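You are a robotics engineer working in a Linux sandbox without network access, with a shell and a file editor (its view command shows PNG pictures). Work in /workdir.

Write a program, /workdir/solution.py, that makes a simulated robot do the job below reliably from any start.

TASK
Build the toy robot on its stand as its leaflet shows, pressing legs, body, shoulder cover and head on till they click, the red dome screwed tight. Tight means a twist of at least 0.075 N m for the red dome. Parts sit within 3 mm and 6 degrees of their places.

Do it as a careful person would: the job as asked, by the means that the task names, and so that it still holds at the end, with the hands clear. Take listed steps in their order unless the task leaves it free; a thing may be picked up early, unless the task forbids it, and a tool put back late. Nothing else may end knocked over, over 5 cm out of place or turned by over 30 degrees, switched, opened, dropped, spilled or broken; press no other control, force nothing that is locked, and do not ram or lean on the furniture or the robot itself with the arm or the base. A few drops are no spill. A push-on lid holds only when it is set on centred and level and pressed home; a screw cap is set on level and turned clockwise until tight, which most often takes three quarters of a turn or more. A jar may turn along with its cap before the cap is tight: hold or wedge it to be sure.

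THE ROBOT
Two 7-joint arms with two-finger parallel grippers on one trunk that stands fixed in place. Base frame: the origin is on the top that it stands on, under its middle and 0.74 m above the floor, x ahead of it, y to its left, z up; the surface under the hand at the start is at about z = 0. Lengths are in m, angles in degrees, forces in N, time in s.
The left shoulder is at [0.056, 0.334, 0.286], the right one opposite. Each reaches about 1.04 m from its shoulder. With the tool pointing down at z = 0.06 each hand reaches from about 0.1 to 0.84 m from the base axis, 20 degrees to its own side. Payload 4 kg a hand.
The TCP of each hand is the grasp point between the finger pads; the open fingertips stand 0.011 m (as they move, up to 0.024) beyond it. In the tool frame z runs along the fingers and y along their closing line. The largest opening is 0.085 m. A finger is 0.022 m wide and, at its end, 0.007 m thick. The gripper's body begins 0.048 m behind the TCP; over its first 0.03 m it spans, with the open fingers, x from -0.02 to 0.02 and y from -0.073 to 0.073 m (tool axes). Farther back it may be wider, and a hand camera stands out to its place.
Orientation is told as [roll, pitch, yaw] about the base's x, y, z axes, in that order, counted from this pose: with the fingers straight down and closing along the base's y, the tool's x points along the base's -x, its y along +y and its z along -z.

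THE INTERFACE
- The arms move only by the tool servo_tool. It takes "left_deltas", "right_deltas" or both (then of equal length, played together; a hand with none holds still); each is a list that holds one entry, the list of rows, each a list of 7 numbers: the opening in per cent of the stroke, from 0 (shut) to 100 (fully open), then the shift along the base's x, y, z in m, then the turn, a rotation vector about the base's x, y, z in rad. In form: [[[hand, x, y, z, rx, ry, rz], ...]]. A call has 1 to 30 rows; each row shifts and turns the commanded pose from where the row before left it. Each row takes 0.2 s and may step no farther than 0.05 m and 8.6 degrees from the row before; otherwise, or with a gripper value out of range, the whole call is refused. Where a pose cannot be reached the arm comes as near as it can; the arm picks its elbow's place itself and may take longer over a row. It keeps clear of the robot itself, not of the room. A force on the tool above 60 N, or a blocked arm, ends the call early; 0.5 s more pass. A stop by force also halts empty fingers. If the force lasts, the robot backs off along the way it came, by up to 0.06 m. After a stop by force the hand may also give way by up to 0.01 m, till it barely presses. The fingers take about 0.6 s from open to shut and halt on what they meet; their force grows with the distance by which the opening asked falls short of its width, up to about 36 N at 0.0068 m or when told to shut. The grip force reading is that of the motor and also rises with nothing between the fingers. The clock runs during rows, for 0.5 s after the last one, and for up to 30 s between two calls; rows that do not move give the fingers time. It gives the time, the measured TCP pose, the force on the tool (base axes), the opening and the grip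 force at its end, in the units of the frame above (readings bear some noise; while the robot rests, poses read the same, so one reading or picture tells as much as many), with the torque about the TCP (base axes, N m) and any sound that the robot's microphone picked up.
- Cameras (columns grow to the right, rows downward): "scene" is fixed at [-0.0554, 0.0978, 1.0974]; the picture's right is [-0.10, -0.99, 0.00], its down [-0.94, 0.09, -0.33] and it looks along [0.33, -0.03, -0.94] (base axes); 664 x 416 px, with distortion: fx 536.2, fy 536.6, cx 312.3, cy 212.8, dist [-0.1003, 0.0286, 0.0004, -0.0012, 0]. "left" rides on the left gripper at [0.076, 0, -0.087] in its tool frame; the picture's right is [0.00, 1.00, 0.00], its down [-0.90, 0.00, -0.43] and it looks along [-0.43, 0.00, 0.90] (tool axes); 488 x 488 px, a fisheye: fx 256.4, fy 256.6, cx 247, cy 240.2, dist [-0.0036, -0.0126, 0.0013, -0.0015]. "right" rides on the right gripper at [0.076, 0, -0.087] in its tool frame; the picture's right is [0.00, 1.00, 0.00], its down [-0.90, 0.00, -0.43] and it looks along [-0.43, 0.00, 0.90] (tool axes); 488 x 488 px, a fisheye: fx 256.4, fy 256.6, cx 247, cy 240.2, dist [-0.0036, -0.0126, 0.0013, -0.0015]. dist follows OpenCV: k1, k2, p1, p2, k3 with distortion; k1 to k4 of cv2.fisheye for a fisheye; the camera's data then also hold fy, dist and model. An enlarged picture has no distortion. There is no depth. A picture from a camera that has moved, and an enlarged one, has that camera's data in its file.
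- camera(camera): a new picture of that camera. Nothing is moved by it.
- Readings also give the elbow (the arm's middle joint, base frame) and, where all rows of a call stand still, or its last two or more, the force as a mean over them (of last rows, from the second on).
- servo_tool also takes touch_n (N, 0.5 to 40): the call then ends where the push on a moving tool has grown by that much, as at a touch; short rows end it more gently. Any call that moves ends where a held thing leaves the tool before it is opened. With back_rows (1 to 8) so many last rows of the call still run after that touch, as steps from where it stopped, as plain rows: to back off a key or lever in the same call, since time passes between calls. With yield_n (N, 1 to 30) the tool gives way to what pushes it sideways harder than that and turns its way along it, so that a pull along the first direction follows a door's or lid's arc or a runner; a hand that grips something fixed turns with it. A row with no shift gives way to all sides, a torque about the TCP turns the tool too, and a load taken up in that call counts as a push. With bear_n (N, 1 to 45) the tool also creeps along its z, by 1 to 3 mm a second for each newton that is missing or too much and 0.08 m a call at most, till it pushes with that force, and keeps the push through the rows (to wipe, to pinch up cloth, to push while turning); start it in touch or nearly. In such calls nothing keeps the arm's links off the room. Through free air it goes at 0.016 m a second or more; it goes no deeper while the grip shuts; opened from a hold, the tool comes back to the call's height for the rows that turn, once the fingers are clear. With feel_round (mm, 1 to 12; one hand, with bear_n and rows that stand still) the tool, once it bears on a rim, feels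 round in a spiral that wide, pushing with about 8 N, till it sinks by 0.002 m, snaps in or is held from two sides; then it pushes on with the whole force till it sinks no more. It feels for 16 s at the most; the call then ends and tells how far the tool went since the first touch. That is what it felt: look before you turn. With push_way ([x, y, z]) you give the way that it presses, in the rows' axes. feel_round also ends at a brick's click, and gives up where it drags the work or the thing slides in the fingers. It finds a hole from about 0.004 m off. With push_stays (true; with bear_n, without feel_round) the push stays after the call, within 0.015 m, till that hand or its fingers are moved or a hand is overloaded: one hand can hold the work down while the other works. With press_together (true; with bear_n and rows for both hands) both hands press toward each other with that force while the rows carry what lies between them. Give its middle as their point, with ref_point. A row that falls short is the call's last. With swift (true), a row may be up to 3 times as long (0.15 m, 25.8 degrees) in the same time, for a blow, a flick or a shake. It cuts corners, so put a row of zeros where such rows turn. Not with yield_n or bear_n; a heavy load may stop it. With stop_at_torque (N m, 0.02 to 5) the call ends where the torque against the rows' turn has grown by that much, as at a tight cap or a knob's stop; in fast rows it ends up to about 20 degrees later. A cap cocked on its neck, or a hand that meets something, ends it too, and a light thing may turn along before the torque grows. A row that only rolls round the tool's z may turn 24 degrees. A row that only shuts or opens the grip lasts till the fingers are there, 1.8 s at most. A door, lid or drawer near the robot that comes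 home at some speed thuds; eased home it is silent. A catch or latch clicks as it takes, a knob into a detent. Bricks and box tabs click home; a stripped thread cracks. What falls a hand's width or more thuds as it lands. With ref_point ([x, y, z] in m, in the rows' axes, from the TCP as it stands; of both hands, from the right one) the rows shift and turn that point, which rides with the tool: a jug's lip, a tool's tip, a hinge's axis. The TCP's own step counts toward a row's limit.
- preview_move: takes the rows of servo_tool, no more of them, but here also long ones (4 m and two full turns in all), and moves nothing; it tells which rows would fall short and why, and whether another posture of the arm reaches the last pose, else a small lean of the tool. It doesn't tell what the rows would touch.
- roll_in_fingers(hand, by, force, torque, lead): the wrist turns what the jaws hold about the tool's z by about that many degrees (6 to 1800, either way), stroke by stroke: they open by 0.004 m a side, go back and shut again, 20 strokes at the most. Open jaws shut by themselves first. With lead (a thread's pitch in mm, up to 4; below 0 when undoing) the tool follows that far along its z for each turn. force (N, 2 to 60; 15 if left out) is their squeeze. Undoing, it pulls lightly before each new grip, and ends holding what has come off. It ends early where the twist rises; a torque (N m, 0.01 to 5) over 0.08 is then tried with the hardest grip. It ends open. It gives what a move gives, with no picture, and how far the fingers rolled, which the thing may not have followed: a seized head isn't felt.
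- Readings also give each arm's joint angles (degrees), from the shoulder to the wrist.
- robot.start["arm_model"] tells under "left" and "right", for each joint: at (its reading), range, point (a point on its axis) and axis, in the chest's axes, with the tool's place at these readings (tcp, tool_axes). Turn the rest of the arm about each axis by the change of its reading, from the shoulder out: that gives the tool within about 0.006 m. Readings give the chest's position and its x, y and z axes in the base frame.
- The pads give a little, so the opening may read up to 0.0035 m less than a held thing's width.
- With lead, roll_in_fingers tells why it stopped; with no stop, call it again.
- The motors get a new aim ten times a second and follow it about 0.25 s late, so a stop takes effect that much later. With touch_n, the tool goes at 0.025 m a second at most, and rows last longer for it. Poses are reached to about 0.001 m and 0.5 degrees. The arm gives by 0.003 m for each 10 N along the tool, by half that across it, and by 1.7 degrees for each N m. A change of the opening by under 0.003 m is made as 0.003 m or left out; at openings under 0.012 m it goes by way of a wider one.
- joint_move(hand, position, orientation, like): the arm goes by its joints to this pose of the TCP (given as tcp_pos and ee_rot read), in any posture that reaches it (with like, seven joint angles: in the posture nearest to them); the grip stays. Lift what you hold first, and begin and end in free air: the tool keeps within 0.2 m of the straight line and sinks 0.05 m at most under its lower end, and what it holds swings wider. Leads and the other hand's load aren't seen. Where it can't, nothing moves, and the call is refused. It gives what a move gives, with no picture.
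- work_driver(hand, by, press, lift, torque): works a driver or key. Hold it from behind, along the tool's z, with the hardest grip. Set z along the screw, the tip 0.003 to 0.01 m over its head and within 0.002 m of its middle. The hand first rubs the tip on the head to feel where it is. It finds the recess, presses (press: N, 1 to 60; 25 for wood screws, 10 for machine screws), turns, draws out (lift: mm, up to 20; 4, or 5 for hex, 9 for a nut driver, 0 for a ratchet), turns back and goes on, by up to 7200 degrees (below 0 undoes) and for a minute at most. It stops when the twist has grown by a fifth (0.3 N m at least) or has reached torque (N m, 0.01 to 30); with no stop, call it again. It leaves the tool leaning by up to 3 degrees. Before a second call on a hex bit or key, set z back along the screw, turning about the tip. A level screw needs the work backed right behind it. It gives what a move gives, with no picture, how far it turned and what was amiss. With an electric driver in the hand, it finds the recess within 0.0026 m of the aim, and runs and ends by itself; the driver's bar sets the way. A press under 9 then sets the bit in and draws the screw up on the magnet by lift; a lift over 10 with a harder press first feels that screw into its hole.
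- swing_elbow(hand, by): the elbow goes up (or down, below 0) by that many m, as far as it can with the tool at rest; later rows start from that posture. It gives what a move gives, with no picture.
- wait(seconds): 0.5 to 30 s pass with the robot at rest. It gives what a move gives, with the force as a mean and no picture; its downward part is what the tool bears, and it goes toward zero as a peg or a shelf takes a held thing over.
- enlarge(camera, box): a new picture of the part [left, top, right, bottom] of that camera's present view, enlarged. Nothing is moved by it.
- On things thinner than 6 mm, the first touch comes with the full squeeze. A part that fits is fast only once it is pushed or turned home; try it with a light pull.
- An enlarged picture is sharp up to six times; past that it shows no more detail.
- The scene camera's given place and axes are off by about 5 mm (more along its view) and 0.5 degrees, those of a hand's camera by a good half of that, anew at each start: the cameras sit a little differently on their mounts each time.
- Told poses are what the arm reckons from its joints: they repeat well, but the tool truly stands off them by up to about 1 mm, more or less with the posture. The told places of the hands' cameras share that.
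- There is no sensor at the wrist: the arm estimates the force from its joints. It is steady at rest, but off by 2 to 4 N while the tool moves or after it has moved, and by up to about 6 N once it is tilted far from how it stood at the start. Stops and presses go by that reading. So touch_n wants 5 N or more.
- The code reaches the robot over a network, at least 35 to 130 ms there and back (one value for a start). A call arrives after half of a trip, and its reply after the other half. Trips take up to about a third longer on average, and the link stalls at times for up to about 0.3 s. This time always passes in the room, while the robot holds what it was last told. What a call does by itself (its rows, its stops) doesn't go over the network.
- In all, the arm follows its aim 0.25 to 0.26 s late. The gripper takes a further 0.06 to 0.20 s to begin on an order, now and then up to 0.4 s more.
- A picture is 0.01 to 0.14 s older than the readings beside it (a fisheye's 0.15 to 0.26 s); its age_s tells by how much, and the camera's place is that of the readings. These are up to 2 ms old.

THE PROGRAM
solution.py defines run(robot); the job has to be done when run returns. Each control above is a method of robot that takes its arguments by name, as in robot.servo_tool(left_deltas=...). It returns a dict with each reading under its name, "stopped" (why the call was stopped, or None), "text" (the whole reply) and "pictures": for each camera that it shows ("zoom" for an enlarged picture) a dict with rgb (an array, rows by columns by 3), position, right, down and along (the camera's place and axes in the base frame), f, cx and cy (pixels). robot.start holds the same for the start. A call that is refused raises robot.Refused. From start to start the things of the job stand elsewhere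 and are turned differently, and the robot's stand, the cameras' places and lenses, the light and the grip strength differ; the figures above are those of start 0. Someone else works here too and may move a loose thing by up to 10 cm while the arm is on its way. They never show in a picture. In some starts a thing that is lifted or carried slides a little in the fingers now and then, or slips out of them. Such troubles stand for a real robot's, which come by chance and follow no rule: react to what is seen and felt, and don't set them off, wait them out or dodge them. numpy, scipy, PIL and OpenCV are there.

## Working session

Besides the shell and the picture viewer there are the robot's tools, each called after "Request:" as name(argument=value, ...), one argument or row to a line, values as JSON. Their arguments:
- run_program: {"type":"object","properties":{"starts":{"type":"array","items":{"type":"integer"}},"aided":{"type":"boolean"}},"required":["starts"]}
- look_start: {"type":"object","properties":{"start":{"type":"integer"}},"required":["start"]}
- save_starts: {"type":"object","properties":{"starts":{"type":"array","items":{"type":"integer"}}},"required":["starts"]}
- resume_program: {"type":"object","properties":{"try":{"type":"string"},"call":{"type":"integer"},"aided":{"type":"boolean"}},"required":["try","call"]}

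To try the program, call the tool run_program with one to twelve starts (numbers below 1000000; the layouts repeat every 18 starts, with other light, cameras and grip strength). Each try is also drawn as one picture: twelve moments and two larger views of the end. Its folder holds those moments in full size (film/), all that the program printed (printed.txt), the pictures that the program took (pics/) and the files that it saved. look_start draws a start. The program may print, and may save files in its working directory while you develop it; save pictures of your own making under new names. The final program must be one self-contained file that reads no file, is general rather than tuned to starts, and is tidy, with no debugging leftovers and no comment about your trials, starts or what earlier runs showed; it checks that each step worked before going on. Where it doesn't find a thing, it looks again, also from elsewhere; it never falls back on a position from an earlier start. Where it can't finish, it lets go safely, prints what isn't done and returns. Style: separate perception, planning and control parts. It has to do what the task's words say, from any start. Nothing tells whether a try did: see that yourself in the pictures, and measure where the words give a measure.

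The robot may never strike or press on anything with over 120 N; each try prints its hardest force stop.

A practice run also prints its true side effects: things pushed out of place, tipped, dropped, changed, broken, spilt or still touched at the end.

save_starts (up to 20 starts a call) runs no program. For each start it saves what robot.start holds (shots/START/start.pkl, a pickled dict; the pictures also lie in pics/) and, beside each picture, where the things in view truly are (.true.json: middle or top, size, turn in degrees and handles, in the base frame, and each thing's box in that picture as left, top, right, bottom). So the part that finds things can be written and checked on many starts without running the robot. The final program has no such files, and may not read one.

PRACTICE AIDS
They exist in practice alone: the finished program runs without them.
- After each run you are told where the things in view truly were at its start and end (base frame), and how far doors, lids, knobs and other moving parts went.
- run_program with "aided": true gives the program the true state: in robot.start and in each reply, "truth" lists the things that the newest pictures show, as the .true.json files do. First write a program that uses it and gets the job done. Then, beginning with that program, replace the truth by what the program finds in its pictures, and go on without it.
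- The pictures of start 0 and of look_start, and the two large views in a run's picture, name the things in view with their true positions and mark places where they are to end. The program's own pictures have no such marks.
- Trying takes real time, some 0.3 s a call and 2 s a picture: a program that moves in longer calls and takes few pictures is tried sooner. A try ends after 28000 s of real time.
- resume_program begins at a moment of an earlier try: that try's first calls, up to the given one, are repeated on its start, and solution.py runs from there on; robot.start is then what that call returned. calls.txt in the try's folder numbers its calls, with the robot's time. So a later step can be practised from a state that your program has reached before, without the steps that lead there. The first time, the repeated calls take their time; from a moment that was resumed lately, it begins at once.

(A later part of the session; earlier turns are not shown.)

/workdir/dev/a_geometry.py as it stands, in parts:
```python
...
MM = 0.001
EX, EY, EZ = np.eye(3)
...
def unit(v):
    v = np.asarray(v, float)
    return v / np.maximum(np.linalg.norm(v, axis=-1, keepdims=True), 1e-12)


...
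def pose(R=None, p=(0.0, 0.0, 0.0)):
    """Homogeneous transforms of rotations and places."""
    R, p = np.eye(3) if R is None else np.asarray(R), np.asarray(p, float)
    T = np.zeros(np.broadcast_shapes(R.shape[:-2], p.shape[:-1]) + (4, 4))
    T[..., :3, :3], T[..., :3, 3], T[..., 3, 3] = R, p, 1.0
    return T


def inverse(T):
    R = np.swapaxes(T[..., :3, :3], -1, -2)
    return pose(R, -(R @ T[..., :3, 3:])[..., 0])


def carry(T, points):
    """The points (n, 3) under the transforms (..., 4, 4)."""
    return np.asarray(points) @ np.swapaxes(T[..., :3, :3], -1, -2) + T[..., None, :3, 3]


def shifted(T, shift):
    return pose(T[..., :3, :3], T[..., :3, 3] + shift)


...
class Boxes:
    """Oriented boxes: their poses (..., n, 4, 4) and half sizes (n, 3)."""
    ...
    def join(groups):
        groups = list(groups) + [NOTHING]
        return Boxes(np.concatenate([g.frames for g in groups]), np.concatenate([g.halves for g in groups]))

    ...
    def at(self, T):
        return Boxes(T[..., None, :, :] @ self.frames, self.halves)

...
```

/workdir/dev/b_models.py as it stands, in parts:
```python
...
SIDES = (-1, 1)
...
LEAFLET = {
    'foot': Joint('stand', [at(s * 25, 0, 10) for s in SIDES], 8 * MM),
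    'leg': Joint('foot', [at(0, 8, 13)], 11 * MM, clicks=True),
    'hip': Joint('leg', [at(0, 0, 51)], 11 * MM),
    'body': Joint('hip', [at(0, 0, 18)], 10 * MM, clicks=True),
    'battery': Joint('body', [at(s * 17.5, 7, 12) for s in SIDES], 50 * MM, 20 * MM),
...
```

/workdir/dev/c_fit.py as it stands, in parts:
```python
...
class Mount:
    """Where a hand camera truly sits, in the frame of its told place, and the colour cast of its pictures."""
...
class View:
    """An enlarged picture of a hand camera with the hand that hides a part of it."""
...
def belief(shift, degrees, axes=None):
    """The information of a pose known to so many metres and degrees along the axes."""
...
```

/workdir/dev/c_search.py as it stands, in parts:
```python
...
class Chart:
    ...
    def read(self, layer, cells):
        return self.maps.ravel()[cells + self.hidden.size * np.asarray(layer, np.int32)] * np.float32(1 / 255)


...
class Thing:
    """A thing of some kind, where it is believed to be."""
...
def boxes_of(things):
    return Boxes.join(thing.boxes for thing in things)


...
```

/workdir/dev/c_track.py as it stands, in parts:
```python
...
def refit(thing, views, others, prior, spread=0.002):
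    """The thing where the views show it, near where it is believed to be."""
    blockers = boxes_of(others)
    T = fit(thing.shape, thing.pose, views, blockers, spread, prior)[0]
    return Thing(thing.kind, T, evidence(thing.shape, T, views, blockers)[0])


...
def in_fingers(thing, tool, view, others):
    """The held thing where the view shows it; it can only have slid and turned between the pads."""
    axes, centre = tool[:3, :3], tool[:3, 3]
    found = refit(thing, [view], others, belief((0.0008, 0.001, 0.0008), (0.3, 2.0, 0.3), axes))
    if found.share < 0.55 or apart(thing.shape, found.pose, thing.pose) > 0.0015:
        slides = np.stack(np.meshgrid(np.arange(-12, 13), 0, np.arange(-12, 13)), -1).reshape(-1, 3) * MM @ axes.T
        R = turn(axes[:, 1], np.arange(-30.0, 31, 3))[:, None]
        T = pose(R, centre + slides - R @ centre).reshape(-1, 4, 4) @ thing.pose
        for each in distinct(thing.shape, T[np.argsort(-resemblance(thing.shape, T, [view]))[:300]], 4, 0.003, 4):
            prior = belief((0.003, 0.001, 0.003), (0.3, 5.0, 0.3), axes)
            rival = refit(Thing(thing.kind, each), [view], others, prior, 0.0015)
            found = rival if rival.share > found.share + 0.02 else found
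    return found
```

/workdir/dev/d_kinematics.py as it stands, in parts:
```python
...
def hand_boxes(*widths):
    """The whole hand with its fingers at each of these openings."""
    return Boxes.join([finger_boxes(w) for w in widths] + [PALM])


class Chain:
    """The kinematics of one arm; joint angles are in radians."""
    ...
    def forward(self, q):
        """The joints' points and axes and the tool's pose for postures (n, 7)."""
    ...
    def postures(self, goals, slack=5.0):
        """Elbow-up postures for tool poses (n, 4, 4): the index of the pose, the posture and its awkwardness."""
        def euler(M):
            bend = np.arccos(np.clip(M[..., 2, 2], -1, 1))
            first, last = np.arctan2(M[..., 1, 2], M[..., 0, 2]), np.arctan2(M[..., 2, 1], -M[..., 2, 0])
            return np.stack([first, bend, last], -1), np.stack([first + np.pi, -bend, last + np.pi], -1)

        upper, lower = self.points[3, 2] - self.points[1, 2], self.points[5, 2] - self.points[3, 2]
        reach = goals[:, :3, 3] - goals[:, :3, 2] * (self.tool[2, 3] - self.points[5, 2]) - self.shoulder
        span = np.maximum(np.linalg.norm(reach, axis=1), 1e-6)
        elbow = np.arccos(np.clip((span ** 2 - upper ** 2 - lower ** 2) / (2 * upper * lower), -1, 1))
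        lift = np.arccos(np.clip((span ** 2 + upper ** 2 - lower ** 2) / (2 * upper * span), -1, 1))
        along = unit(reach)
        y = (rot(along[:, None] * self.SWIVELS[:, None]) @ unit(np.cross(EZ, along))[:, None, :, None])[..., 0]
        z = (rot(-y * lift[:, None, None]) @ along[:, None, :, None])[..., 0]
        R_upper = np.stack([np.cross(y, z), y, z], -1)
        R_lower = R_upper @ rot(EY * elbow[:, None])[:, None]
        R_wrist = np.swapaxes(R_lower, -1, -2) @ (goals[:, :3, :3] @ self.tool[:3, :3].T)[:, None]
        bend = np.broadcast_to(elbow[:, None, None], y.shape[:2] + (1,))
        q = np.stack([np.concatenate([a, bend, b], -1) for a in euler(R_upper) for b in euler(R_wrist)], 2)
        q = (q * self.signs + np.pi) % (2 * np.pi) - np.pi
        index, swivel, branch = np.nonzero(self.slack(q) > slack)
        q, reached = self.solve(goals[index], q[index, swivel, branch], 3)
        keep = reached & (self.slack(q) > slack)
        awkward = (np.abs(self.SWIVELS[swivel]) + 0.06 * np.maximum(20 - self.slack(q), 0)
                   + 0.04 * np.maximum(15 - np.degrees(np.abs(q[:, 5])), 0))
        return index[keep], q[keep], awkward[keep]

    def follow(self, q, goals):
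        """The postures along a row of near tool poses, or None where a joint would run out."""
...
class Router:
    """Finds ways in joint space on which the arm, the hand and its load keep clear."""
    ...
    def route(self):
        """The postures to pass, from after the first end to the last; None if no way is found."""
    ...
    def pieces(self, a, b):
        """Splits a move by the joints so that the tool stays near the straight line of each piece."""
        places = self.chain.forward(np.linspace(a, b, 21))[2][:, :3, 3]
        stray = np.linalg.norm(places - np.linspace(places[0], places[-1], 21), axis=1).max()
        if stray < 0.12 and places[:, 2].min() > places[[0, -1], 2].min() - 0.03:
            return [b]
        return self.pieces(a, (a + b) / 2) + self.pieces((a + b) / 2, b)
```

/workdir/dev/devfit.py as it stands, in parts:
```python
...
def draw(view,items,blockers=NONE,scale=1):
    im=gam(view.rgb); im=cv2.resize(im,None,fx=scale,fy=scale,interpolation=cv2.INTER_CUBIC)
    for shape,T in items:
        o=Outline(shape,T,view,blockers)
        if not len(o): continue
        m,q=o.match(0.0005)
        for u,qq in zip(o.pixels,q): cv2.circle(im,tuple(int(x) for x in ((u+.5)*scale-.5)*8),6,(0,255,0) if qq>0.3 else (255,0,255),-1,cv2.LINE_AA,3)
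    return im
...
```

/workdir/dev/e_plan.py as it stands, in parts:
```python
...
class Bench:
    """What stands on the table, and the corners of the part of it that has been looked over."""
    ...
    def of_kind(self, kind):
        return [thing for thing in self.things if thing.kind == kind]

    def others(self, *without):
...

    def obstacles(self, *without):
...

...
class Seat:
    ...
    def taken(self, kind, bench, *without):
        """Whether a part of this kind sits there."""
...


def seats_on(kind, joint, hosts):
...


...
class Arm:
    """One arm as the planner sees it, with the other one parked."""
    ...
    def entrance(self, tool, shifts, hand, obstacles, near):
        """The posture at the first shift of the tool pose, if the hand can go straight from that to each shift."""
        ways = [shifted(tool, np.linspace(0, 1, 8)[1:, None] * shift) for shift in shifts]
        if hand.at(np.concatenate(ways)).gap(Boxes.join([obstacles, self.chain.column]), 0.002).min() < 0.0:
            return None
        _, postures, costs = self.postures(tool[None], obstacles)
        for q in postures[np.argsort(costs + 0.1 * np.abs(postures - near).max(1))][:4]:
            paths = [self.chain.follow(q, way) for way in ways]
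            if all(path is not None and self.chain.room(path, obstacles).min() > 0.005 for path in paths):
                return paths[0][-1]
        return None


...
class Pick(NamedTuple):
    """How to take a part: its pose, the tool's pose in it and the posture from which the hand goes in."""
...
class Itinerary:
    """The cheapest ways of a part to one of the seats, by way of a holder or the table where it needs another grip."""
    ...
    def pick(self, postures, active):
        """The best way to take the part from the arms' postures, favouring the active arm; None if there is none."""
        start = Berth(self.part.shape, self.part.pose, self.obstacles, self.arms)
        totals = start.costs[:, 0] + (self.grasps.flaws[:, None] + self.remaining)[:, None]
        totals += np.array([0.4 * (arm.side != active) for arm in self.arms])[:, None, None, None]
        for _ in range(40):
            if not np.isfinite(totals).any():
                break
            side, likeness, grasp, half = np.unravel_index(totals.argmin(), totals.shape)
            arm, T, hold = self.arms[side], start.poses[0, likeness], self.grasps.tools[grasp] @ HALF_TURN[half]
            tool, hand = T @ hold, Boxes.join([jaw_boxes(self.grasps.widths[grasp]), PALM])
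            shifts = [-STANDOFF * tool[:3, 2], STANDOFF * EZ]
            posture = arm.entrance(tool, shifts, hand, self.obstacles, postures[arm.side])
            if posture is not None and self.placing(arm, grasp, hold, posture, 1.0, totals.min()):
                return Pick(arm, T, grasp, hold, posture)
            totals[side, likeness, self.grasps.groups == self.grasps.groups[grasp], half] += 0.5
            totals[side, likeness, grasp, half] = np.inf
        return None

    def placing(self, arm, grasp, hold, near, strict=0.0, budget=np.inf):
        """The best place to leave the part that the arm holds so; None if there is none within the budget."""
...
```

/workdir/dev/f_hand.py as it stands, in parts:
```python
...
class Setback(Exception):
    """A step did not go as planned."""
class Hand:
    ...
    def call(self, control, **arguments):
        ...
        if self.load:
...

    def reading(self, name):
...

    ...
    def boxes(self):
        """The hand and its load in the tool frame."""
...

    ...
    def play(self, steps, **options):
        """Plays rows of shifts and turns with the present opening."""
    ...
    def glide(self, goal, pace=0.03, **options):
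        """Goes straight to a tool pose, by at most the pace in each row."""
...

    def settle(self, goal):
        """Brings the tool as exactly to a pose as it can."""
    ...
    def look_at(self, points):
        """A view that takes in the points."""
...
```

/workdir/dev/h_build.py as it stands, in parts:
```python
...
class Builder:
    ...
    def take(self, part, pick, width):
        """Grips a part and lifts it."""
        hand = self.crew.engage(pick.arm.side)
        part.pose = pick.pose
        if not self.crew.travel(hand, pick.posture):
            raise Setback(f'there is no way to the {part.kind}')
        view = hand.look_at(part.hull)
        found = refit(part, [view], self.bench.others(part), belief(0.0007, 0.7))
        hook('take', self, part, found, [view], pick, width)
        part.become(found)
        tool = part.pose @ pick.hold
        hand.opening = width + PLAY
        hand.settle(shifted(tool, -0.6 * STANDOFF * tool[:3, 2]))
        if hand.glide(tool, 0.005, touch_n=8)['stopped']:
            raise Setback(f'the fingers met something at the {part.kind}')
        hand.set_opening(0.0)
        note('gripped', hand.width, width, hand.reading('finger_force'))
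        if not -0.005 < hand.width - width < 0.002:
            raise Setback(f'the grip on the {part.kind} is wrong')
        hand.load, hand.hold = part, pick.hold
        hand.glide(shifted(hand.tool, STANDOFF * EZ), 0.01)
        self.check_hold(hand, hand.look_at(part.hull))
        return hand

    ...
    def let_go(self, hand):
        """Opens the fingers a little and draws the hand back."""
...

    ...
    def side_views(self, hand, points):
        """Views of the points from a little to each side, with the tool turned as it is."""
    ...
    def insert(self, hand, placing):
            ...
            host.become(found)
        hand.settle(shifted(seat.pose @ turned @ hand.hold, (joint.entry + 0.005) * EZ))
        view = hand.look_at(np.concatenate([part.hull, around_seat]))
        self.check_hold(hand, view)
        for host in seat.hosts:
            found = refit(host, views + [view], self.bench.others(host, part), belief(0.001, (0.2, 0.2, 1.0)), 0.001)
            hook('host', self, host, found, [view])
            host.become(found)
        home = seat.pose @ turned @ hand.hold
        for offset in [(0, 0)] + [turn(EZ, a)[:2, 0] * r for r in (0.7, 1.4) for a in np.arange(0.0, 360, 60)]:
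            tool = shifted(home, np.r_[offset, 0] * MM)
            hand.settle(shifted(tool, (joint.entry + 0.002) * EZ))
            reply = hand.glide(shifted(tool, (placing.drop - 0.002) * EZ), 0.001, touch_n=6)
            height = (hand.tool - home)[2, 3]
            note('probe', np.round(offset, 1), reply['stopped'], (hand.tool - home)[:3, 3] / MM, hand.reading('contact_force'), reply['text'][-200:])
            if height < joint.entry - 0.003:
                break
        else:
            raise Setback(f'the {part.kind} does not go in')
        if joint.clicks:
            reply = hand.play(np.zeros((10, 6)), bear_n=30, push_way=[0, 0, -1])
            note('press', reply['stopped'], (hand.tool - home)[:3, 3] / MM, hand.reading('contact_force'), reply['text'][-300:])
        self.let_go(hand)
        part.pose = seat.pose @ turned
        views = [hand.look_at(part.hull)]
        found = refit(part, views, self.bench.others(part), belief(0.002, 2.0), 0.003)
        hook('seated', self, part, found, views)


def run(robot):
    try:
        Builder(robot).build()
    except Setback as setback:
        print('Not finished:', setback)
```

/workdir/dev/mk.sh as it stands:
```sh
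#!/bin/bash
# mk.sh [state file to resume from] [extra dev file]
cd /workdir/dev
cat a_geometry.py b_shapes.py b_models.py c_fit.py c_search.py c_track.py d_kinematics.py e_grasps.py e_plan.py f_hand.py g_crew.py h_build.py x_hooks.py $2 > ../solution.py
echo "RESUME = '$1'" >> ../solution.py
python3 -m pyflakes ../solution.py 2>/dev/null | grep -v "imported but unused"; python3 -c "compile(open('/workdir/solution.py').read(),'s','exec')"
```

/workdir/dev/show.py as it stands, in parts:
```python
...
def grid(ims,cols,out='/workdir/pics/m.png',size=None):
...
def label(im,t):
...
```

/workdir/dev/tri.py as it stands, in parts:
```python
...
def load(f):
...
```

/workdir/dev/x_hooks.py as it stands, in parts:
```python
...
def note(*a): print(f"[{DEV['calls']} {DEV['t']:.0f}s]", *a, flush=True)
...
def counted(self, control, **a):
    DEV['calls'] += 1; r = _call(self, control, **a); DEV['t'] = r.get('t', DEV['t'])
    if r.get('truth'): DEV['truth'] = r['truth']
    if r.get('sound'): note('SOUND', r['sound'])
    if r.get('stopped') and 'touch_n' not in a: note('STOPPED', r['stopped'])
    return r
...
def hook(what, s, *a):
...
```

Request:
run_program(
  starts=[0],
  aided=true,
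)

```text
start 0: the program ran to its end; ended at 406 s after 293 calls; force stops 0; side effects: bot leg0 is still touched; picture: runs/010_start0/film.png
truly, at the start (base frame, m): robot stand middle [0.259, 0.104, 0.009], turned -91.0 degrees; robot foot middle [0.194, 0.225, 0.018], turned -91.0 degrees; robot foot middle [0.305, 0.355, 0.021], turned 111.0 degrees; robot hip block middle [0.389, 0.227, 0.023], turned -87.0 degrees; green battery middle [0.464, 0.215, 0.025], turned -154.0 degrees; green battery middle [0.212, 0.322, 0.034], turned 119.0 degrees; robot chest panel middle [0.251, 0.517, 0.009], turned -172.0 degrees; robot arm middle [0.33, -0.204, 0.02], turned -85.0 degrees; robot arm middle [0.433, -0.328, 0.013], turned 111.0 degrees; robot collar middle [0.187, -0.258, 0.005], turned -131.0 degrees; robot antenna middle [0.418, -0.087, 0.037], turned -87.0 degrees; robot antenna middle [0.387, -0.159, 0.037], turned -87.0 degrees; robot leg middle [0.287, 0.299, 0.02], turned 11.0 degrees; robot leg middle [0.335, 0.5, 0.012], turned 62.0 degrees; robot body middle [0.453, 0.392, 0.03], turned -108.0 degrees; robot shoulder cover middle [0.189, -0.034, 0.025], turned -88.0 degrees
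truly, at the end (base frame, m): robot stand middle [0.259, 0.104, 0.009], turned -91.0 degrees; robot foot middle [0.26, 0.129, 0.024], turned -91.0 degrees; robot foot middle [0.259, 0.079, 0.024], turned -91.0 degrees; robot hip block middle [0.389, 0.227, 0.023], turned -87.0 degrees; green battery middle [0.464, 0.215, 0.025], turned -154.0 degrees; green battery middle [0.212, 0.322, 0.034], turned 119.0 degrees; robot chest panel middle [0.251, 0.517, 0.009], turned -172.0 degrees; robot arm middle [0.33, -0.204, 0.02], turned -85.0 degrees; robot arm middle [0.433, -0.328, 0.013], turned 111.0 degrees; robot collar middle [0.187, -0.258, 0.005], turned -131.0 degrees; robot antenna middle [0.418, -0.087, 0.037], turned -87.0 degrees; robot antenna middle [0.387, -0.159, 0.037], turned -87.0 degrees; robot leg middle [0.286, 0.299, 0.089], turned 24.0 degrees; robot leg middle [0.267, 0.079, 0.056], turned -2.0 degrees; robot body middle [0.453, 0.392, 0.03], turned -108.0 degrees; robot shoulder cover middle [0.189, -0.034, 0.025], turned -88.0 degrees
334s] hold leg 21 [1.38 0.36 0.22] [-0.02  0.76  0.03] share 0.71 truth-est [-0.68  1.23 -0.25] tilt 86 yaw 66.0
[247 342s] placing foot [266.56  79.17  23.37] drop 0 tilt 46
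[256 348s] hold leg 22 [ 0.91  0.24 -0.87] [ 0.03 -0.13 -0.07] share 0.79 truth-est [-0.81  1.14  0.1 ] tilt 0 yaw -2.0
[256 348s] host foot 23 2 [ 0.8  -0.67  1.46] [-0.05 -0.2  -0.44] share 0.60 truth-est [-0.36  0.33  0.17] tilt 0 yaw -91.0
[261 352s] hold leg 24 [ 0.06  0.18 -0.39] [ 0.06 -0.14 -0.09] share 0.76 truth-est [-1.63  0.81 -0.49] tilt 0 yaw -2.0
[261 352s] host foot 25 1 [ 0.09 -0.04  0.05] [-0.05 -0.09  0.11] share 0.60 truth-est [-0.45  0.36  0.12] tilt 0 yaw -91.0
[265 356s] probe [0 0] stopped in row 7 (right hand): the force on the tool changed by as much as was asked; the commanded pose now lies on the row's line, as far along as the tool got [ 0.21  0.23 10.83] [ 0.  -0.4  3.7] .0], [0.0, 1.0, 0.0], [0.0, 0.0, 1.0]]
stopped in row 7 (right hand): the force on the tool changed by as much as was asked; the commanded pose now lies on the row's line, as far along as the tool got
[269 362s] probe [0.7 0. ] stopped in row 15 (right hand): the force on the tool changed by as much as was asked; the commanded pose now lies on the row's line, as far along as the tool got [ 1.11 -0.47  1.93] [-0.3  0.4  3.4] 0], [0.0, 1.0, 0.0], [0.0, 0.0, 1.0]]
stopped in row 15 (right hand): the force on the tool changed by as much as was asked; the commanded pose now lies on the row's line, as far along as the tool got
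[270 365s] press None [ 1.41  0.13 -0.07] [-1.2 -4.3 29.2] .3
right_joint angles: [40.5, 61.3, -2.3, 69.6, -28.1, 86.6, -32.2]
right_elbow: [0.344, -0.0949, 0.4879]
right joints allow a turn about the tool's z of: [160.0, -270.0]
chest position: [-0.0001, -0.0, 0.2859]
chest axes: [[1.0, 0.0, 0.0002], [0.0, 1.0, 0.0001], [-0.0002, -0.0001, 1.0]]
heard: snap
[274 370s] seated leg 26 1 [-0.12 -0.31  0.79] [-0.14  0.41  0.16] share 0.82 truth-est [-0.32  0.89 -0.71] tilt 0 yaw -2.0
[274 370s] ===== leg cpu 37
[282 391s] examine leg 27 2 [ 0.16 -0.9  -0.31] [-173.41  -48.07    0.44] share 0.65 truth-est [-0.31  0.33  0.35] tilt 90 yaw 13.0
[285 396s] take leg 28 1 [-0.18  0.31 -0.3 ] [ 0.27 -0.18 -0.07] share 0.75 truth-est [-0.14  0.02  0.65] tilt 90 yaw 13.0 right tilt 15 w 22
[290 403s] gripped 0.0211 0.022 35.5
[293 406s] hold leg 29 [0.16 0.21 0.21] [-0.06  0.47  0.06] share 0.66 truth-est [-0.69 -0.14 -0.52] tilt 90 yaw 24.0
Not finished: the leg cannot be put anywhere
```

```bash
cd /workdir/runs/010_start0; cut -c1-330 printed.txt | head -70; tail -3 /tmp/mon.txt
```

```text
[106 119s] leaflet 1 [(array([0.53, 0.12, 0.01]), np.float64(0.40627605344214834))]
[131 165s] survey 2 post:100 slot:100 stan:62 body:68 cove:70 hip:67 foot:59 foot:62 pane:65 coll:62 ante:56 ante:54 head:66 arm:63 arm:65 dome:64 batt:53 batt:56 leg:68 leg:64 leaf:41 [ 3.42 -2.48 -1.78  0.07  0.18 -0.18] [-0.75 -1.24 -8.12 -0.57  0.    0.07]
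[131 165s] ===== foot cpu 27
[140 183s] examine foot 3 2 [ 0.5  -0.86 -0.48] [ 0.12 -0.08  0.26] share 0.80 truth-est [-0.11  0.17  0.61] tilt 13 yaw -91.0
[144 192s] take foot 4 1 [-0.   -0.22 -0.24] [0.   0.12 0.13] share 0.74 truth-est [-0.11  0.39  0.86] tilt 13 yaw -91.0 right tilt 2 w 32
[149 199s] gripped 0.032 0.032 36.0
[152 202s] hold foot 5 [-0.65  0.11 -0.02] [-0.23  0.24  0.16] share 0.75 truth-est [-0.23 -0.1   0.67] tilt 13 yaw -91.0
[153 204s] placing stand [259.14 129.23  10.  ] drop 0 tilt 15
[162 211s] hold foot 6 [ 0.23  0.18 -0.32] [-0.17  0.02  0.09] share 0.68 truth-est [-0.48  0.67 -0.2 ] tilt 1 yaw -91.0
[162 211s] host stand 7 2 [ 1.16 -0.9   0.67] [-0.1  -0.03  0.08] share 0.62 truth-est [-0.67  0.66 -0.67] tilt 0 yaw -91.0
[167 215s] hold foot 8 [-0.03 -0.49 -0.41] [-0.1  -0.19  0.07] share 0.64 truth-est [-0.42  0.27 -0.1 ] tilt 1 yaw -91.0
[167 215s] host stand 9 1 [-0.04  0.01  0.04] [-0.03 -0.11 -0.02] share 0.57 truth-est [-0.64  0.65 -0.71] tilt 0 yaw -91.0
[171 220s] probe [0 0] stopped in row 12 (right hand): the force on the tool changed by as much as was asked; the commanded pose now lies on the row's line, as far along as the tool got [-0.25  0.26  1.74] [-0.5  1.7  2.8] 0], [0.0, 1.0, 0.0], [0.0, 0.0, 1.0]]
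stopped in row 12 (right hand): the force on the tool changed by as much as was asked; the commanded pose now lies on the row's line, as far along as the tool got
[175 224s] seated foot 10 1 [ 1.16 -0.47  2.85] [-0.4  -1.19  0.35] share 0.58 truth-est [-1.39  1.12 -1.5 ] tilt 0 yaw -91.0
[175 224s] ===== foot cpu 31
[183 238s] examine foot 11 2 [ 0.21 -1.14 -0.73] [-0.29  1.04 -0.81] share 0.63 truth-est [-0.44  0.52  0.18] tilt 0 yaw 111.0
[186 246s] take foot 12 1 [-0.35  0.12  0.08] [ 0.52 -0.47  0.76] share 0.72 truth-est [-0.1   0.41  0.1 ] tilt 0 yaw 111.0 right tilt 15 w 34
[191 253s] gripped 0.0339 0.034 35.6
[194 256s] hold foot 13 [-0.49  0.25 -0.59] [ 0.02 -0.55  0.11] share 0.69 truth-est [ 0.11 -0.08  0.01] tilt 0 yaw 111.0
[196 266s] placing stand [259.04  78.36  10.77] drop 0 tilt 14
[205 272s] hold foot 14 [-0.42  0.18  0.16] [-0.05  0.24 -0.04] share 0.63 truth-est [-0.36  0.56  0.46] tilt 1 yaw -91.0
[205 272s] host stand 15 2 [-0.56  1.07 -0.36] [ 0.02 -0.02  0.14] share 0.75 truth-est [-0.08 -0.42 -0.35] tilt 0 yaw -91.0
[210 276s] hold foot 16 [-0.13 -0.3   0.21] [ 0.01 -0.99 -0.03] share 0.67 truth-est [0.27 0.67 0.67] tilt 0 yaw -91.0
[210 276s] host stand 17 1 [ 0.03 -0.08  0.01] [ 0.1   0.01 -0.03] share 0.68 truth-est [-0.11 -0.34 -0.36] tilt 0 yaw -91.0
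[214 282s] probe [0 0] stopped in row 12 (right hand): the force on the tool changed by as much as was asked; the commanded pose now lies on the row's line, as far along as the tool got [ 0.24 -0.68  1.51] [-0.6 -0.1  1.8] 0], [0.0, 1.0, 0.0], [0.0, 0.0, 1.0]]
stopped in row 12 (right hand): the force on the tool changed by as much as was asked; the commanded pose now lies on the row's line, as far along as the tool got
[218 285s] seated foot 18 1 [0.52 1.69 3.87] [ 0.19  0.65 -0.7 ] share 0.72 truth-est [-0.08 -2.04 -2.24] tilt 0 yaw -91.0
[218 285s] ===== leg cpu 33
[229 310s] examine leg 19 2 [ 0.01 -0.42 -0.32] [ 83.15 158.5  -13.58] share 0.70 truth-est [-0.59 -0.73 -0.2 ] tilt 86 yaw 62.0
[235 325s] take leg 20 1 [-0.4  -1.36 -0.49] [-0.1   0.69  0.21] share 0.74 truth-est [-0.19  0.64  0.29] tilt 86 yaw 62.0 right tilt 41 w 22
[240 331s] gripped 0.0211 0.022 36.1
[243 334s] hold leg 21 [1.38 0.36 0.22] [-0.02  0.76  0.03] share 0.71 truth-est [-0.68  1.23 -0.25] tilt 86 yaw 66.0
[247 342s] placing foot [266.56  79.17  23.37] drop 0 tilt 46
[256 348s] hold leg 22 [ 0.91  0.24 -0.87] [ 0.03 -0.13 -0.07] share 0.79 truth-est [-0.81  1.14  0.1 ] tilt 0 yaw -2.0
[256 348s] host foot 23 2 [ 0.8  -0.67  1.46] [-0.05 -0.2  -0.44] share 0.60 truth-est [-0.36  0.33  0.17] tilt 0 yaw -91.0
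[261 352s] hold leg 24 [ 0.06  0.18 -0.39] [ 0.06 -0.14 -0.09] share 0.76 truth-est [-1.63  0.81 -0.49] tilt 0 yaw -2.0
[261 352s] host foot 25 1 [ 0.09 -0.04  0.05] [-0.05 -0.09  0.11] share 0.60 truth-est [-0.45  0.36  0.12] tilt 0 yaw -91.0
[265 356s] probe [0 0] stopped in row 7 (right hand): the force on the tool changed by as much as was asked; the commanded pose now lies on the row's line, as far along as the tool got [ 0.21  0.23 10.83] [ 0.  -0.4  3.7] .0], [0.0, 1.0, 0.0], [0.0, 0.0, 1.0]]
stopped in row 7 (right hand): the force on the tool changed by as much as was asked; the commanded pose now lies on the row's line, as far along as the tool got
[269 362s] probe [0.7 0. ] stopped in row 15 (right hand): the force on the tool changed by as much as was asked; the commanded pose now lies on the row's line, as far along as the tool got [ 1.11 -0.47  1.93] [-0.3  0.4  3.4] 0], [0.0, 1.0, 0.0], [0.0, 0.0, 1.0]]
stopped in row 15 (right hand): the force on the tool changed by as much as was asked; the commanded pose now lies on the row's line, as far along as the tool got
[270 365s] press None [ 1.41  0.13 -0.07] [-1.2 -4.3 29.2] .3
right_joint angles: [40.5, 61.3, -2.3, 69.6, -28.1, 86.6, -32.2]
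right_elbow: [0.344, -0.0949, 0.4879]
right joints allow a turn about the tool's z of: [160.0, -270.0]
chest position: [-0.0001, -0.0, 0.2859]
chest axes: [[1.0, 0.0, 0.0002], [0.0, 1.0, 0.0001], [-0.0002, -0.0001, 1.0]]
heard: snap
[274 370s] seated leg 26 1 [-0.12 -0.31  0.79] [-0.14  0.41  0.16] share 0.82 truth-est [-0.32  0.89 -0.71] tilt 0 yaw -2.0
[274 370s] ===== leg cpu 37
[282 391s] examine leg 27 2 [ 0.16 -0.9  -0.31] [-173.41  -48.07    0.44] share 0.65 truth-est [-0.31  0.33  0.35] tilt 90 yaw 13.0
[285 396s] take leg 28 1 [-0.18  0.31 -0.3 ] [ 0.27 -0.18 -0.07] share 0.75 truth-est [-0.14  0.02  0.65] tilt 90 yaw 13.0 right tilt 15 w 22
[290 403s] gripped 0.0211 0.022 35.5
[293 406s] hold leg 29 [0.16 0.21 0.21] [-0.06  0.47  0.06] share 0.66 truth-est [-0.69 -0.14 -0.52] tilt 90 yaw 24.0
Not finished: the leg cannot be put anywhere
tail: cannot open '/tmp/mon.txt' for reading: No such file or directory
```

View /workdir/runs/010_start0/film.png

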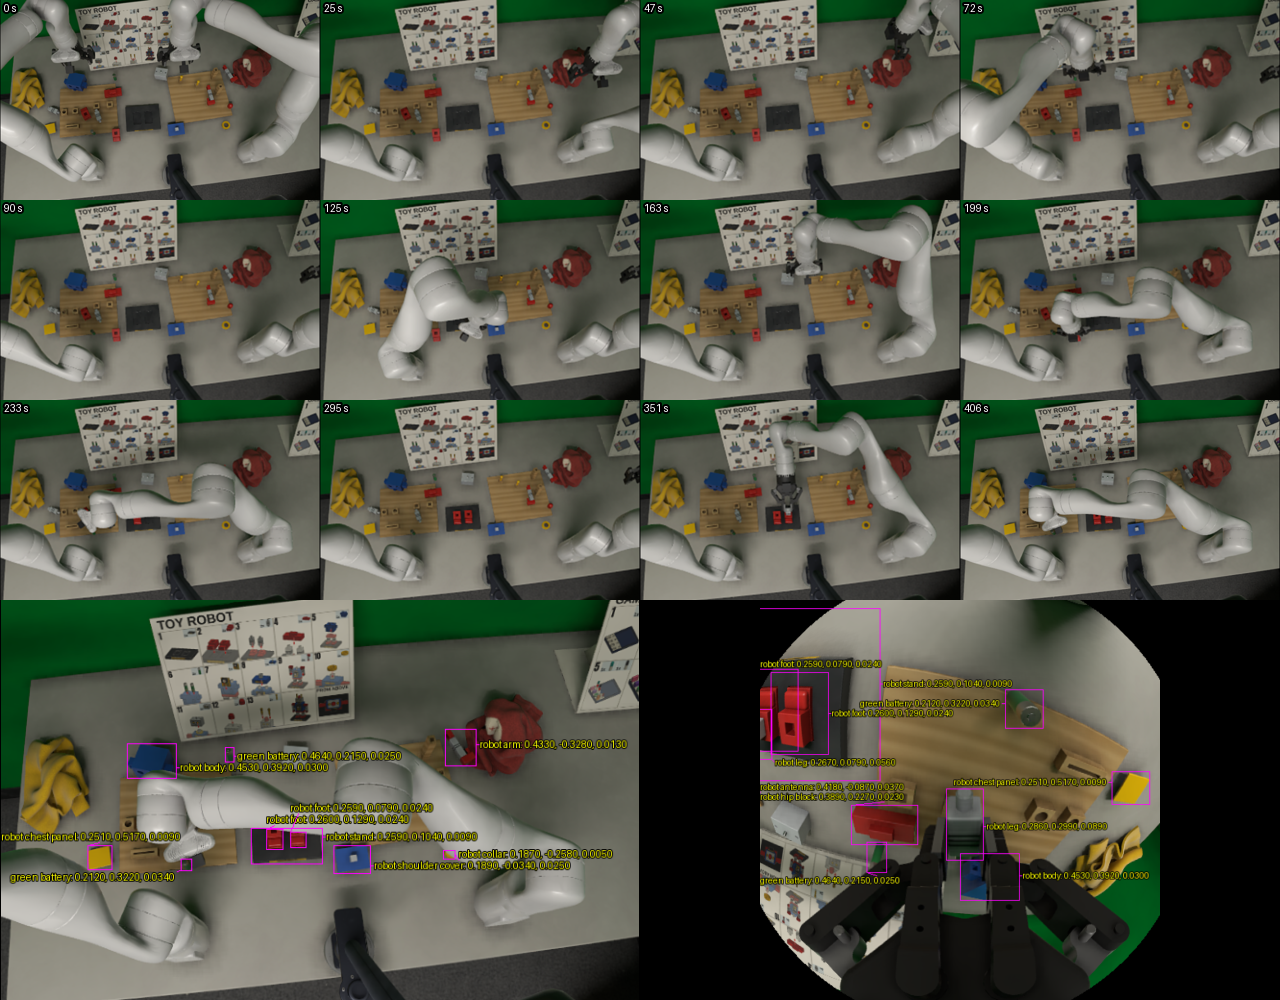

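```bash
cd /workdir/dev; cat > dv.py <<'E'
import os; os.environ['OMP_NUM_THREADS']=os.environ['OPENBLAS_NUM_THREADS']='1'
exec(open('/workdir/dev/devfit.py').read()); cv2.setNumThreads(1)
import glob
S0=pickle.load(open('/workdir/shots/0/start.pkl','rb'))
chains={s:Chain(S0['arm_model'][s],S0['chest position']) for s in ('left','right')}; arms=[Arm(s,chains) for s in chains]
def rundir(r): return sorted(glob.glob(f'/workdir/runs/*{r}'))[-1]
def state(r,n=None):
    fs=sorted(glob.glob(rundir(r)+'/state_*.pkl'),key=lambda f:int(f.split('_')[-1][:-4])); s=pickle.load(open(fs[n] if n is not None and n<20 else fs[-1] if n is None else rundir(r)+f'/state_{n}.pkl','rb'))
    b=Bench(); b.things=[Thing(*x) for x in s['things']]; b.cloths=Boxes(*s['cloths']); b.low,b.high=s['low'],s['high']
    return b,{k:[b.things[i] for i in v] for k,v in s['fitted'].items()},s
def snapshot(r,n):
    d=pickle.load(open(glob.glob(rundir(r)+f'/v{n:03d}_*.pkl')[0],'rb')); vs=[]; ms={}
    for o in d['views']:
        m=ms.setdefault(o['offset'].tobytes(),Mount()); m.offset,m.cast,m.doubt=o['offset'],o['cast'],0.0005
        v=View(dict(rgb=cv2.imdecode(o['rgb'],1),right=o['told'][:3,0],down=o['told'][:3,1],along=o['told'][:3,2],position=o['told'][:3,3],f=o['f'],cx=o['centre'][0],cy=o['centre'][1]),m,Boxes(*o['hand'])); v.sag=o['sag']; vs.append(v)
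    return vs,[Thing(*x) for x in d['things']],[Thing(*x) for x in d['others']],d['truth']
def showsnaps(r,ns,cols=4,size=400,overlay=True):
    ims=[]
    for n in ns:
        vs,ts,os_,_=snapshot(r,n)
        for v in vs: ims.append(label(cv2.resize(draw(v,[(t.shape,t.pose) for t in ts]*overlay,boxes_of(os_)),(size,size),interpolation=cv2.INTER_AREA),f'{n} {ts[0].kind if ts else ""}'))
    grid(ims,cols)
if __name__=='__main__' and len(sys.argv)>2 and sys.argv[0].endswith('dv.py'):
    showsnaps(sys.argv[1],[int(x) for x in sys.argv[2].split(',')],*[int(x) for x in sys.argv[3:]])
E
cat > /tmp/g.py <<'E'
exec(open('/workdir/dev/dv.py').read())
b,fitted,s=state('010_start0')
part=[t for t in b.of_kind('leg') if t not in fitted['leg']][0]; part.pose=snapshot('010_start0',27)[1][0].pose
seats=[x for x in seats_on('leg',LEAFLET['leg'],fitted['foot']) if not x.taken('leg',b,part)]
it=Itinerary(b,arms,part,seats,3); post={k:np.radians(S0[k+'_joint angles']) for k in chains}
pk=it.pick(post,'right'); print(pk.arm.side,np.degrees(pk.posture).round())
pl=it.placing(pk.arm,pk.grasp,pk.hold,pk.posture); print(pl, np.degrees(pl.posture).round())
hb=Boxes.join([hand_boxes(0.021),part.shape.boxes.at(inverse(pk.hold))]); ob=Boxes.join([b.obstacles(part),pk.arm.partner])
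q0=pk.arm.chain.follow(pk.posture,[shifted(pk.pose@pk.hold,0.07*EZ)])[-1]
t=time.time(); ro=Router(pk.arm.chain,ob,hb,[q0,pl.posture]); print(ro.end_gaps,ro.route(),time.time()-t)
E
python3 /tmp/g.py; python3 dv.py 010_start0 1,22,23,24,25,26
```

```text
right [ 78.  52.  -1.  63.  16.  59. 110.]
Placing(seat=<__main__.Seat object at 0x7f0f3ff28d70>, pose=array([[ 0.02, -1.  ,  0.  ,  0.27],
       [ 1.  ,  0.02,  0.  ,  0.13],
       [ 0.  ,  0.  ,  1.  ,  0.02],
       [ 0.  ,  0.  ,  0.  ,  1.  ]]), drop=np.float64(0.0), posture=array([-1.72, -1.17,  2.61,  1.73, -1.6 , -1.81,  0.26])) [ -99.  -67.  149.   99.  -92. -104.   15.]
[0.04 0.02] None 2.3890578746795654
```

View /workdir/pics/m.png

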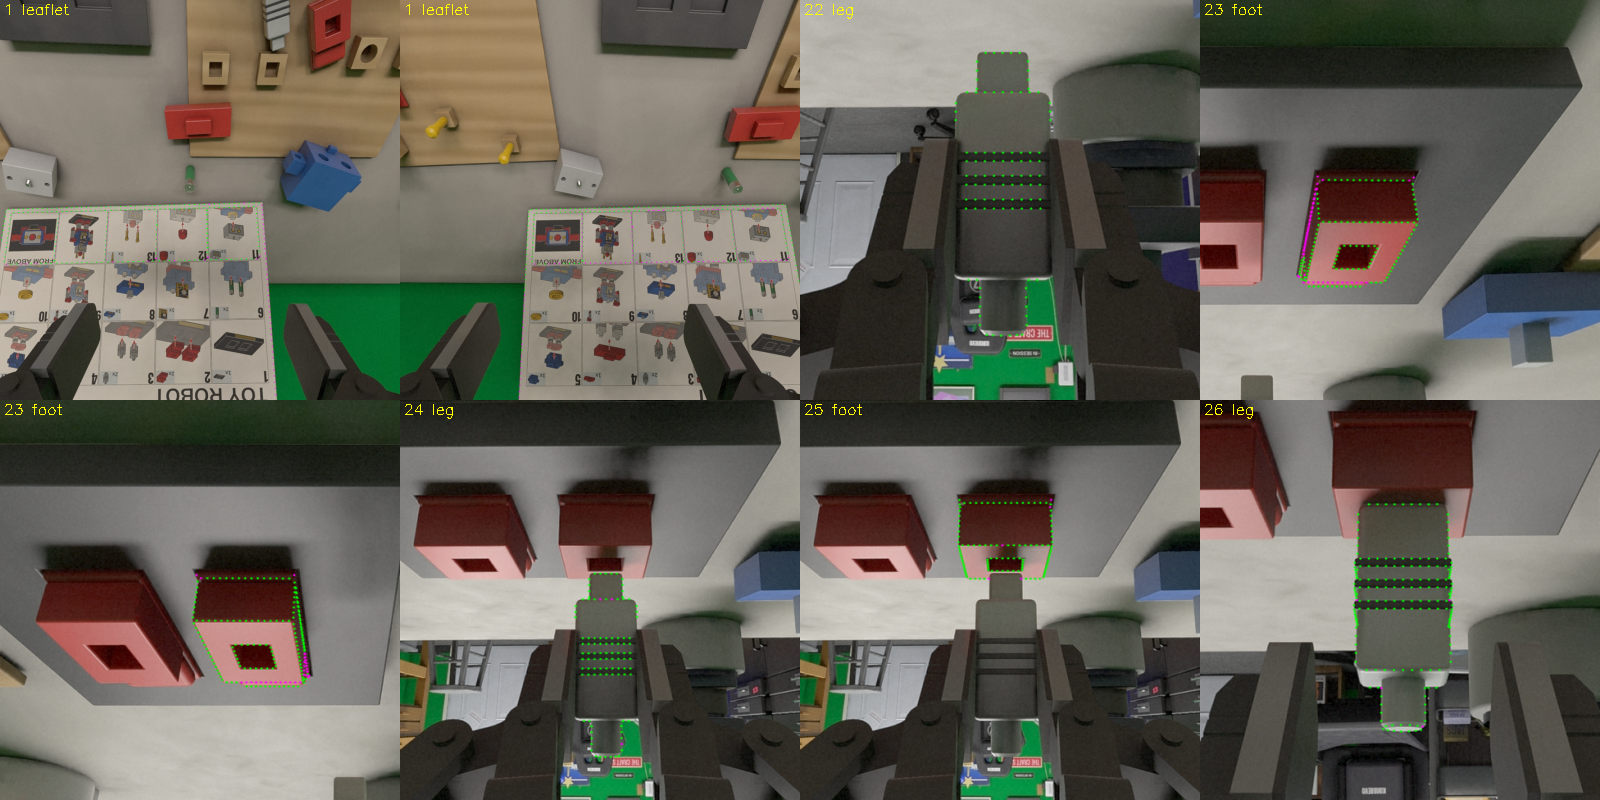

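```bash
cd /workdir/dev; python3 - <<'E'
s=open('d_kinematics.py').read()
s=s.replace("q = np.stack([np.concatenate([a, bend, b], -1) for a in euler(R_upper) for b in euler(R_wrist)], 2)","q = np.stack([np.concatenate([euler(R_upper)[0], bend, wrist], -1) for wrist in euler(R_wrist)], 2)")
s=s.replace("+ 0.04 * np.maximum(15 - np.degrees(np.abs(q[:, 5])), 0))","+ 0.04 * np.maximum(15 - np.degrees(np.abs(q[:, 5])), 0) + 0.4 * np.maximum(np.abs(q[:, 4]) - 1.6, 0))")
open('d_kinematics.py','w').write(s)
s=open('e_plan.py').read()
s=s.replace("np.argsort(costs + 0.1 * np.abs(postures - near).max(1))","np.argsort(costs + 0.08 * np.abs(postures - near).sum(1))")
s=s.replace('''            if posture is not None and self.placing(arm, grasp, hold, posture, 1.0, totals.min()):
                return Pick(arm, T, grasp, hold, posture)
''','''            placing = posture is not None and self.placing(arm, grasp, hold, posture, 1.0, totals.min())
            if placing:
                loaded = Boxes.join([hand, self.part.shape.boxes.at(inverse(hold))])
                if Router(arm.chain, Boxes.join([self.obstacles, arm.partner]), loaded, [posture, placing.posture]).route():
                    return Pick(arm, T, grasp, hold, posture)
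''')
open('e_plan.py','w').write(s)
s=open('b_models.py').read()
s=s.replace("[at(s * 25, 0, 10) for s in SIDES], 8 * MM)","[at(s * 25, 0, 12) for s in SIDES], 6 * MM)")
open('b_models.py','w').write(s)
s=open('c_track.py').read()
s=s.replace('''    found = refit(thing, [view], others, belief((0.0008, 0.001, 0.0008), (0.3, 2.0, 0.3), axes))
''','''    prior, sight = belief(0.001, (0.3, 2.0, 0.3), axes), unit(thing.middle - view.eye)
    prior[:3, :3] += np.outer(sight, sight) / (0.05 * MM) ** 2
    found = refit(thing, [view], others, prior)
''')
open('c_track.py','w').write(s)

s=open('h_build.py').read()
s=s.replace('''        view = hand.look_at(part.hull)
        found = refit(part, [view], self.bench.others(part), belief(0.0007, 0.7))
        hook('take', self, part, found, [view], pick, width)
''','''        views = self.side_views(hand, part.hull) + [hand.look_at(part.hull)]
        found = refit(part, views, self.bench.others(part), belief(0.001, 0.7))
        hook('take', self, part, found, views, pick, width)
''')
a=s.index("        home = seat.pose @ turned @ hand.hold"); b=s.index("def run(robot)")
s=s[:a]+'''        home = seat.pose @ turned @ hand.hold
        self.feel_in(hand, home, joint, placing.drop, unit(carry(seat.pose, [joint.peg])[0] + joint.entry * EZ - view.eye))
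        if part.kind == 'dome':
            self.screw(hand, home)
        elif joint.clicks or (hand.tool - home)[2, 3] > placing.drop + 0.001:
            reply = hand.play(np.zeros((10, 6)), bear_n=30 if joint.clicks else 14, push_way=[0, 0, -1])
            note('press', reply['stopped'], (hand.tool - home)[:3, 3] / MM, hand.reading('contact_force'))
        self.let_go(hand)
        part.pose = seat.pose @ turned
        views = self.side_views(hand, part.hull) + [hand.look_at(part.hull)]
        found = refit(part, views, self.bench.others(part), belief(0.002, 2.0), 0.004)
        hook('seated', self, part, found, views)

    def screw(self, hand, home):
        for _ in range(2):
            reply = hand.call(self.robot.roll_in_fingers, hand=hand.side, by=900, force=15, torque=0.11, lead=2.0)
            note('screw', (hand.tool - home)[:3, 3] / MM, [line for line in reply['text'].split('\\n') if not line.startswith(('left', 'right', 'chest', 'truth'))])

    def feel_in(self, hand, home, joint, drop, sight):
        """Lowers the part onto its seat, hopping about on the rim till it goes in; the doubt lies along the sight."""
        along = unit(sight * (1 - EZ))
        rim, centre = joint.entry, np.zeros(3)
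        for ahead, aside in HOPS:
            tool = shifted(home, centre + MM * (ahead * along + aside * np.cross(EZ, along)))
            hand.settle(shifted(tool, (rim + 0.002) * EZ))
            reply = hand.glide(shifted(tool, (drop - 0.003 * (drop == 0)) * EZ), 0.001, touch_n=6)
            height = (hand.tool - home)[2, 3]
            note('probe', ahead, aside, bool(reply['stopped']), (hand.tool - home)[:3, 3] / MM, 'entry', joint.entry / MM, 'sight', sight, hand.reading('contact_force'))
            if height < joint.entry - 0.003 or joint is LEAFLET['dome']:
                return
            rim = height
        raise Setback(f'the {hand.load.kind} does not go in')


HOPS = [(0, 0), (0.8, 0), (-0.8, 0), (0.4, 0.7), (-0.4, -0.7), (-0.4, 0.7), (0.4, -0.7), (1.6, 0), (-1.6, 0),
        (1.2, 0.7), (-1.2, -0.7), (-1.2, 0.7), (1.2, -0.7), (2.4, 0), (-2.4, 0), (0, 1.4), (0, -1.4)]


'''+s[b:]
open('h_build.py','w').write(s)
s=open('x_hooks.py').read()
s=s.replace("if r.get('sound'): note('SOUND', r['sound'])","if 'heard' in r['text']: note('SOUND', [l for l in r['text'].split('\\n') if 'heard' in l], r.get('heard'))")
open('x_hooks.py','w').write(s)
E
./mk.sh /workdir/runs/010_start0/state_274.pkl; sed -n 272,278p ../runs/010_start0/calls.txt | cut -c1-200
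```

```text
272 369.0 s servo_tool
273 370.0 s wait
274 370.1 s enlarge
275 372.1 s servo_tool
276 373.4 s joint_move
277 378.7 s joint_move
278 379.8 s wait
```

Request:
resume_program(
  try="010_start0",
  call=274,
  aided=true,
)

```text
start 0: the program ran to its end; ended at 417 s after 28 calls; force stops 0; side effects: bot leg0 is still touched; picture: runs/011_start0/film.png
truly, at the start (base frame, m): robot stand middle [0.259, 0.104, 0.009], turned -91.0 degrees; robot foot middle [0.194, 0.225, 0.018], turned -91.0 degrees; robot foot middle [0.305, 0.355, 0.021], turned 111.0 degrees; robot hip block middle [0.389, 0.227, 0.023], turned -87.0 degrees; green battery middle [0.464, 0.215, 0.025], turned -154.0 degrees; green battery middle [0.212, 0.322, 0.034], turned 119.0 degrees; robot chest panel middle [0.251, 0.517, 0.009], turned -172.0 degrees; robot arm middle [0.33, -0.204, 0.02], turned -85.0 degrees; robot arm middle [0.433, -0.328, 0.013], turned 111.0 degrees; robot collar middle [0.187, -0.258, 0.005], turned -131.0 degrees; robot antenna middle [0.418, -0.087, 0.037], turned -87.0 degrees; robot antenna middle [0.387, -0.159, 0.037], turned -87.0 degrees; robot leg middle [0.287, 0.299, 0.02], turned 11.0 degrees; robot leg middle [0.335, 0.5, 0.012], turned 62.0 degrees; robot body middle [0.453, 0.392, 0.03], turned -108.0 degrees; robot shoulder cover middle [0.189, -0.034, 0.025], turned -88.0 degrees
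truly, at the end (base frame, m): robot stand middle [0.259, 0.104, 0.009], turned -91.0 degrees; robot foot middle [0.26, 0.129, 0.024], turned -91.0 degrees; robot foot middle [0.259, 0.079, 0.024], turned -91.0 degrees; robot hip block middle [0.389, 0.227, 0.023], turned -87.0 degrees; green battery middle [0.464, 0.215, 0.025], turned -154.0 degrees; green battery middle [0.212, 0.322, 0.034], turned 119.0 degrees; robot chest panel middle [0.251, 0.517, 0.009], turned -172.0 degrees; robot arm middle [0.33, -0.204, 0.02], turned -85.0 degrees; robot arm middle [0.433, -0.328, 0.013], turned 111.0 degrees; robot collar middle [0.187, -0.258, 0.005], turned -131.0 degrees; robot antenna middle [0.418, -0.087, 0.037], turned -87.0 degrees; robot antenna middle [0.387, -0.159, 0.037], turned -87.0 degrees; robot leg middle [0.231, 0.057, 0.188], turned -91.0 degrees; robot leg middle [0.267, 0.079, 0.056], turned -2.0 degrees; robot body middle [0.453, 0.392, 0.03], turned -108.0 degrees; robot shoulder cover middle [0.189, -0.034, 0.025], turned -88.0 degrees
[274 0s] ===== leg cpu 1
[282 391s] examine leg 27 2 [ 0.07 -0.59 -0.25] [-173.5   -47.86    0.38] share 0.64 truth-est [-0.22  0.02  0.29] tilt 90 yaw 13.0
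[292 402s] take leg 28 3 [-0.43 -0.26 -0.  ] [ 0.61 -0.06  0.17] share 0.75 truth-est [0.21 0.28 0.29] tilt 90 yaw 13.0 right tilt 15 w 22
[297 409s] gripped 0.0208 0.022 35.7
[300 412s] hold leg 29 [-0.85 -0.08 -0.58] [-0.05  0.85  0.07] share 0.65 truth-est [ 0.24  0.73 -0.58] tilt 90 yaw 149.0
Not finished: the right arm refused a move: it found no way there; nothing moved
```

```bash
cd /workdir/dev; tail -4 ../runs/011_start0/calls.txt; cat > /tmp/g.py <<'E'
exec(open('/workdir/dev/dv.py').read())
b,fitted,s=state('011_start0')
part=[t for t in b.of_kind('leg') if t not in fitted['leg']][0]; part.pose=snapshot('011_start0',27)[1][0].pose
seats=[x for x in seats_on('leg',LEAFLET['leg'],fitted['foot']) if not x.taken('leg',b,part)]
it=Itinerary(b,arms,part,seats,3); post={k:np.radians(S0[k+'_joint angles']) for k in chains}
pk=it.pick(post,'right'); print(pk.arm.side,np.degrees(pk.posture).round())
pl=it.placing(pk.arm,pk.grasp,pk.hold,pk.posture); print(np.degrees(pl.posture).round(), (pl.pose@pk.hold))
hb=Boxes.join([hand_boxes(0.021),part.shape.boxes.at(inverse(pk.hold))]); ob=Boxes.join([b.obstacles(part),pk.arm.partner])
q0=pk.arm.chain.follow(pk.posture,[shifted(pk.pose@pk.hold,0.07*EZ)])[-1]
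t=time.time(); ro=Router(pk.arm.chain,ob,hb,[q0,pl.posture]); way=ro.route()
for a,c in zip([q0]+way,way):
  for q in ro.pieces(a,c): print(np.degrees(q).round(), pk.arm.chain.forward(q[None])[2][0,:3,3], pk.arm.chain.forward(q[None])[0][0,[3,5]].ravel())
E
python3 /tmp/g.py
```

```text
298 411.4 s servo_tool
299 412.5 s wait
300 412.5 s enlarge
301 417.1 s joint_move
right [ 78.  52.  -1.  63.  16.  59. 110.]
[  84.   68.  -32.   97.  -93. -106.   15.] [[ 0.26 -0.02  0.97  0.25]
 [-0.01 -1.   -0.02  0.13]
 [ 0.97  0.   -0.26  0.06]
 [ 0.    0.    0.    1.  ]]
[ 99.  17.  46. 113. -24.  47.  53.] [0.23 0.05 0.21] [ 0.05 -0.21  0.69  0.22 -0.01  0.51]
[ 77.  18.   1. 107. -80.  -2.  23.] [0.23 0.29 0.33] [ 0.09 -0.2   0.69  0.15  0.05  0.51]
[  55.   19.  -43.  101. -136.  -50.   -7.] [0.17 0.17 0.28] [ 0.14 -0.22  0.68  0.08  0.05  0.55]
[  83.   60.  -34.   99.  -95. -107.   20.] [0.25 0.13 0.17] [ 0.11  0.03  0.5  -0.05  0.14  0.25]
[  84.   68.  -32.   97.  -93. -106.   15.] [0.25 0.13 0.11] [ 0.11  0.06  0.45 -0.05  0.14  0.19]
```

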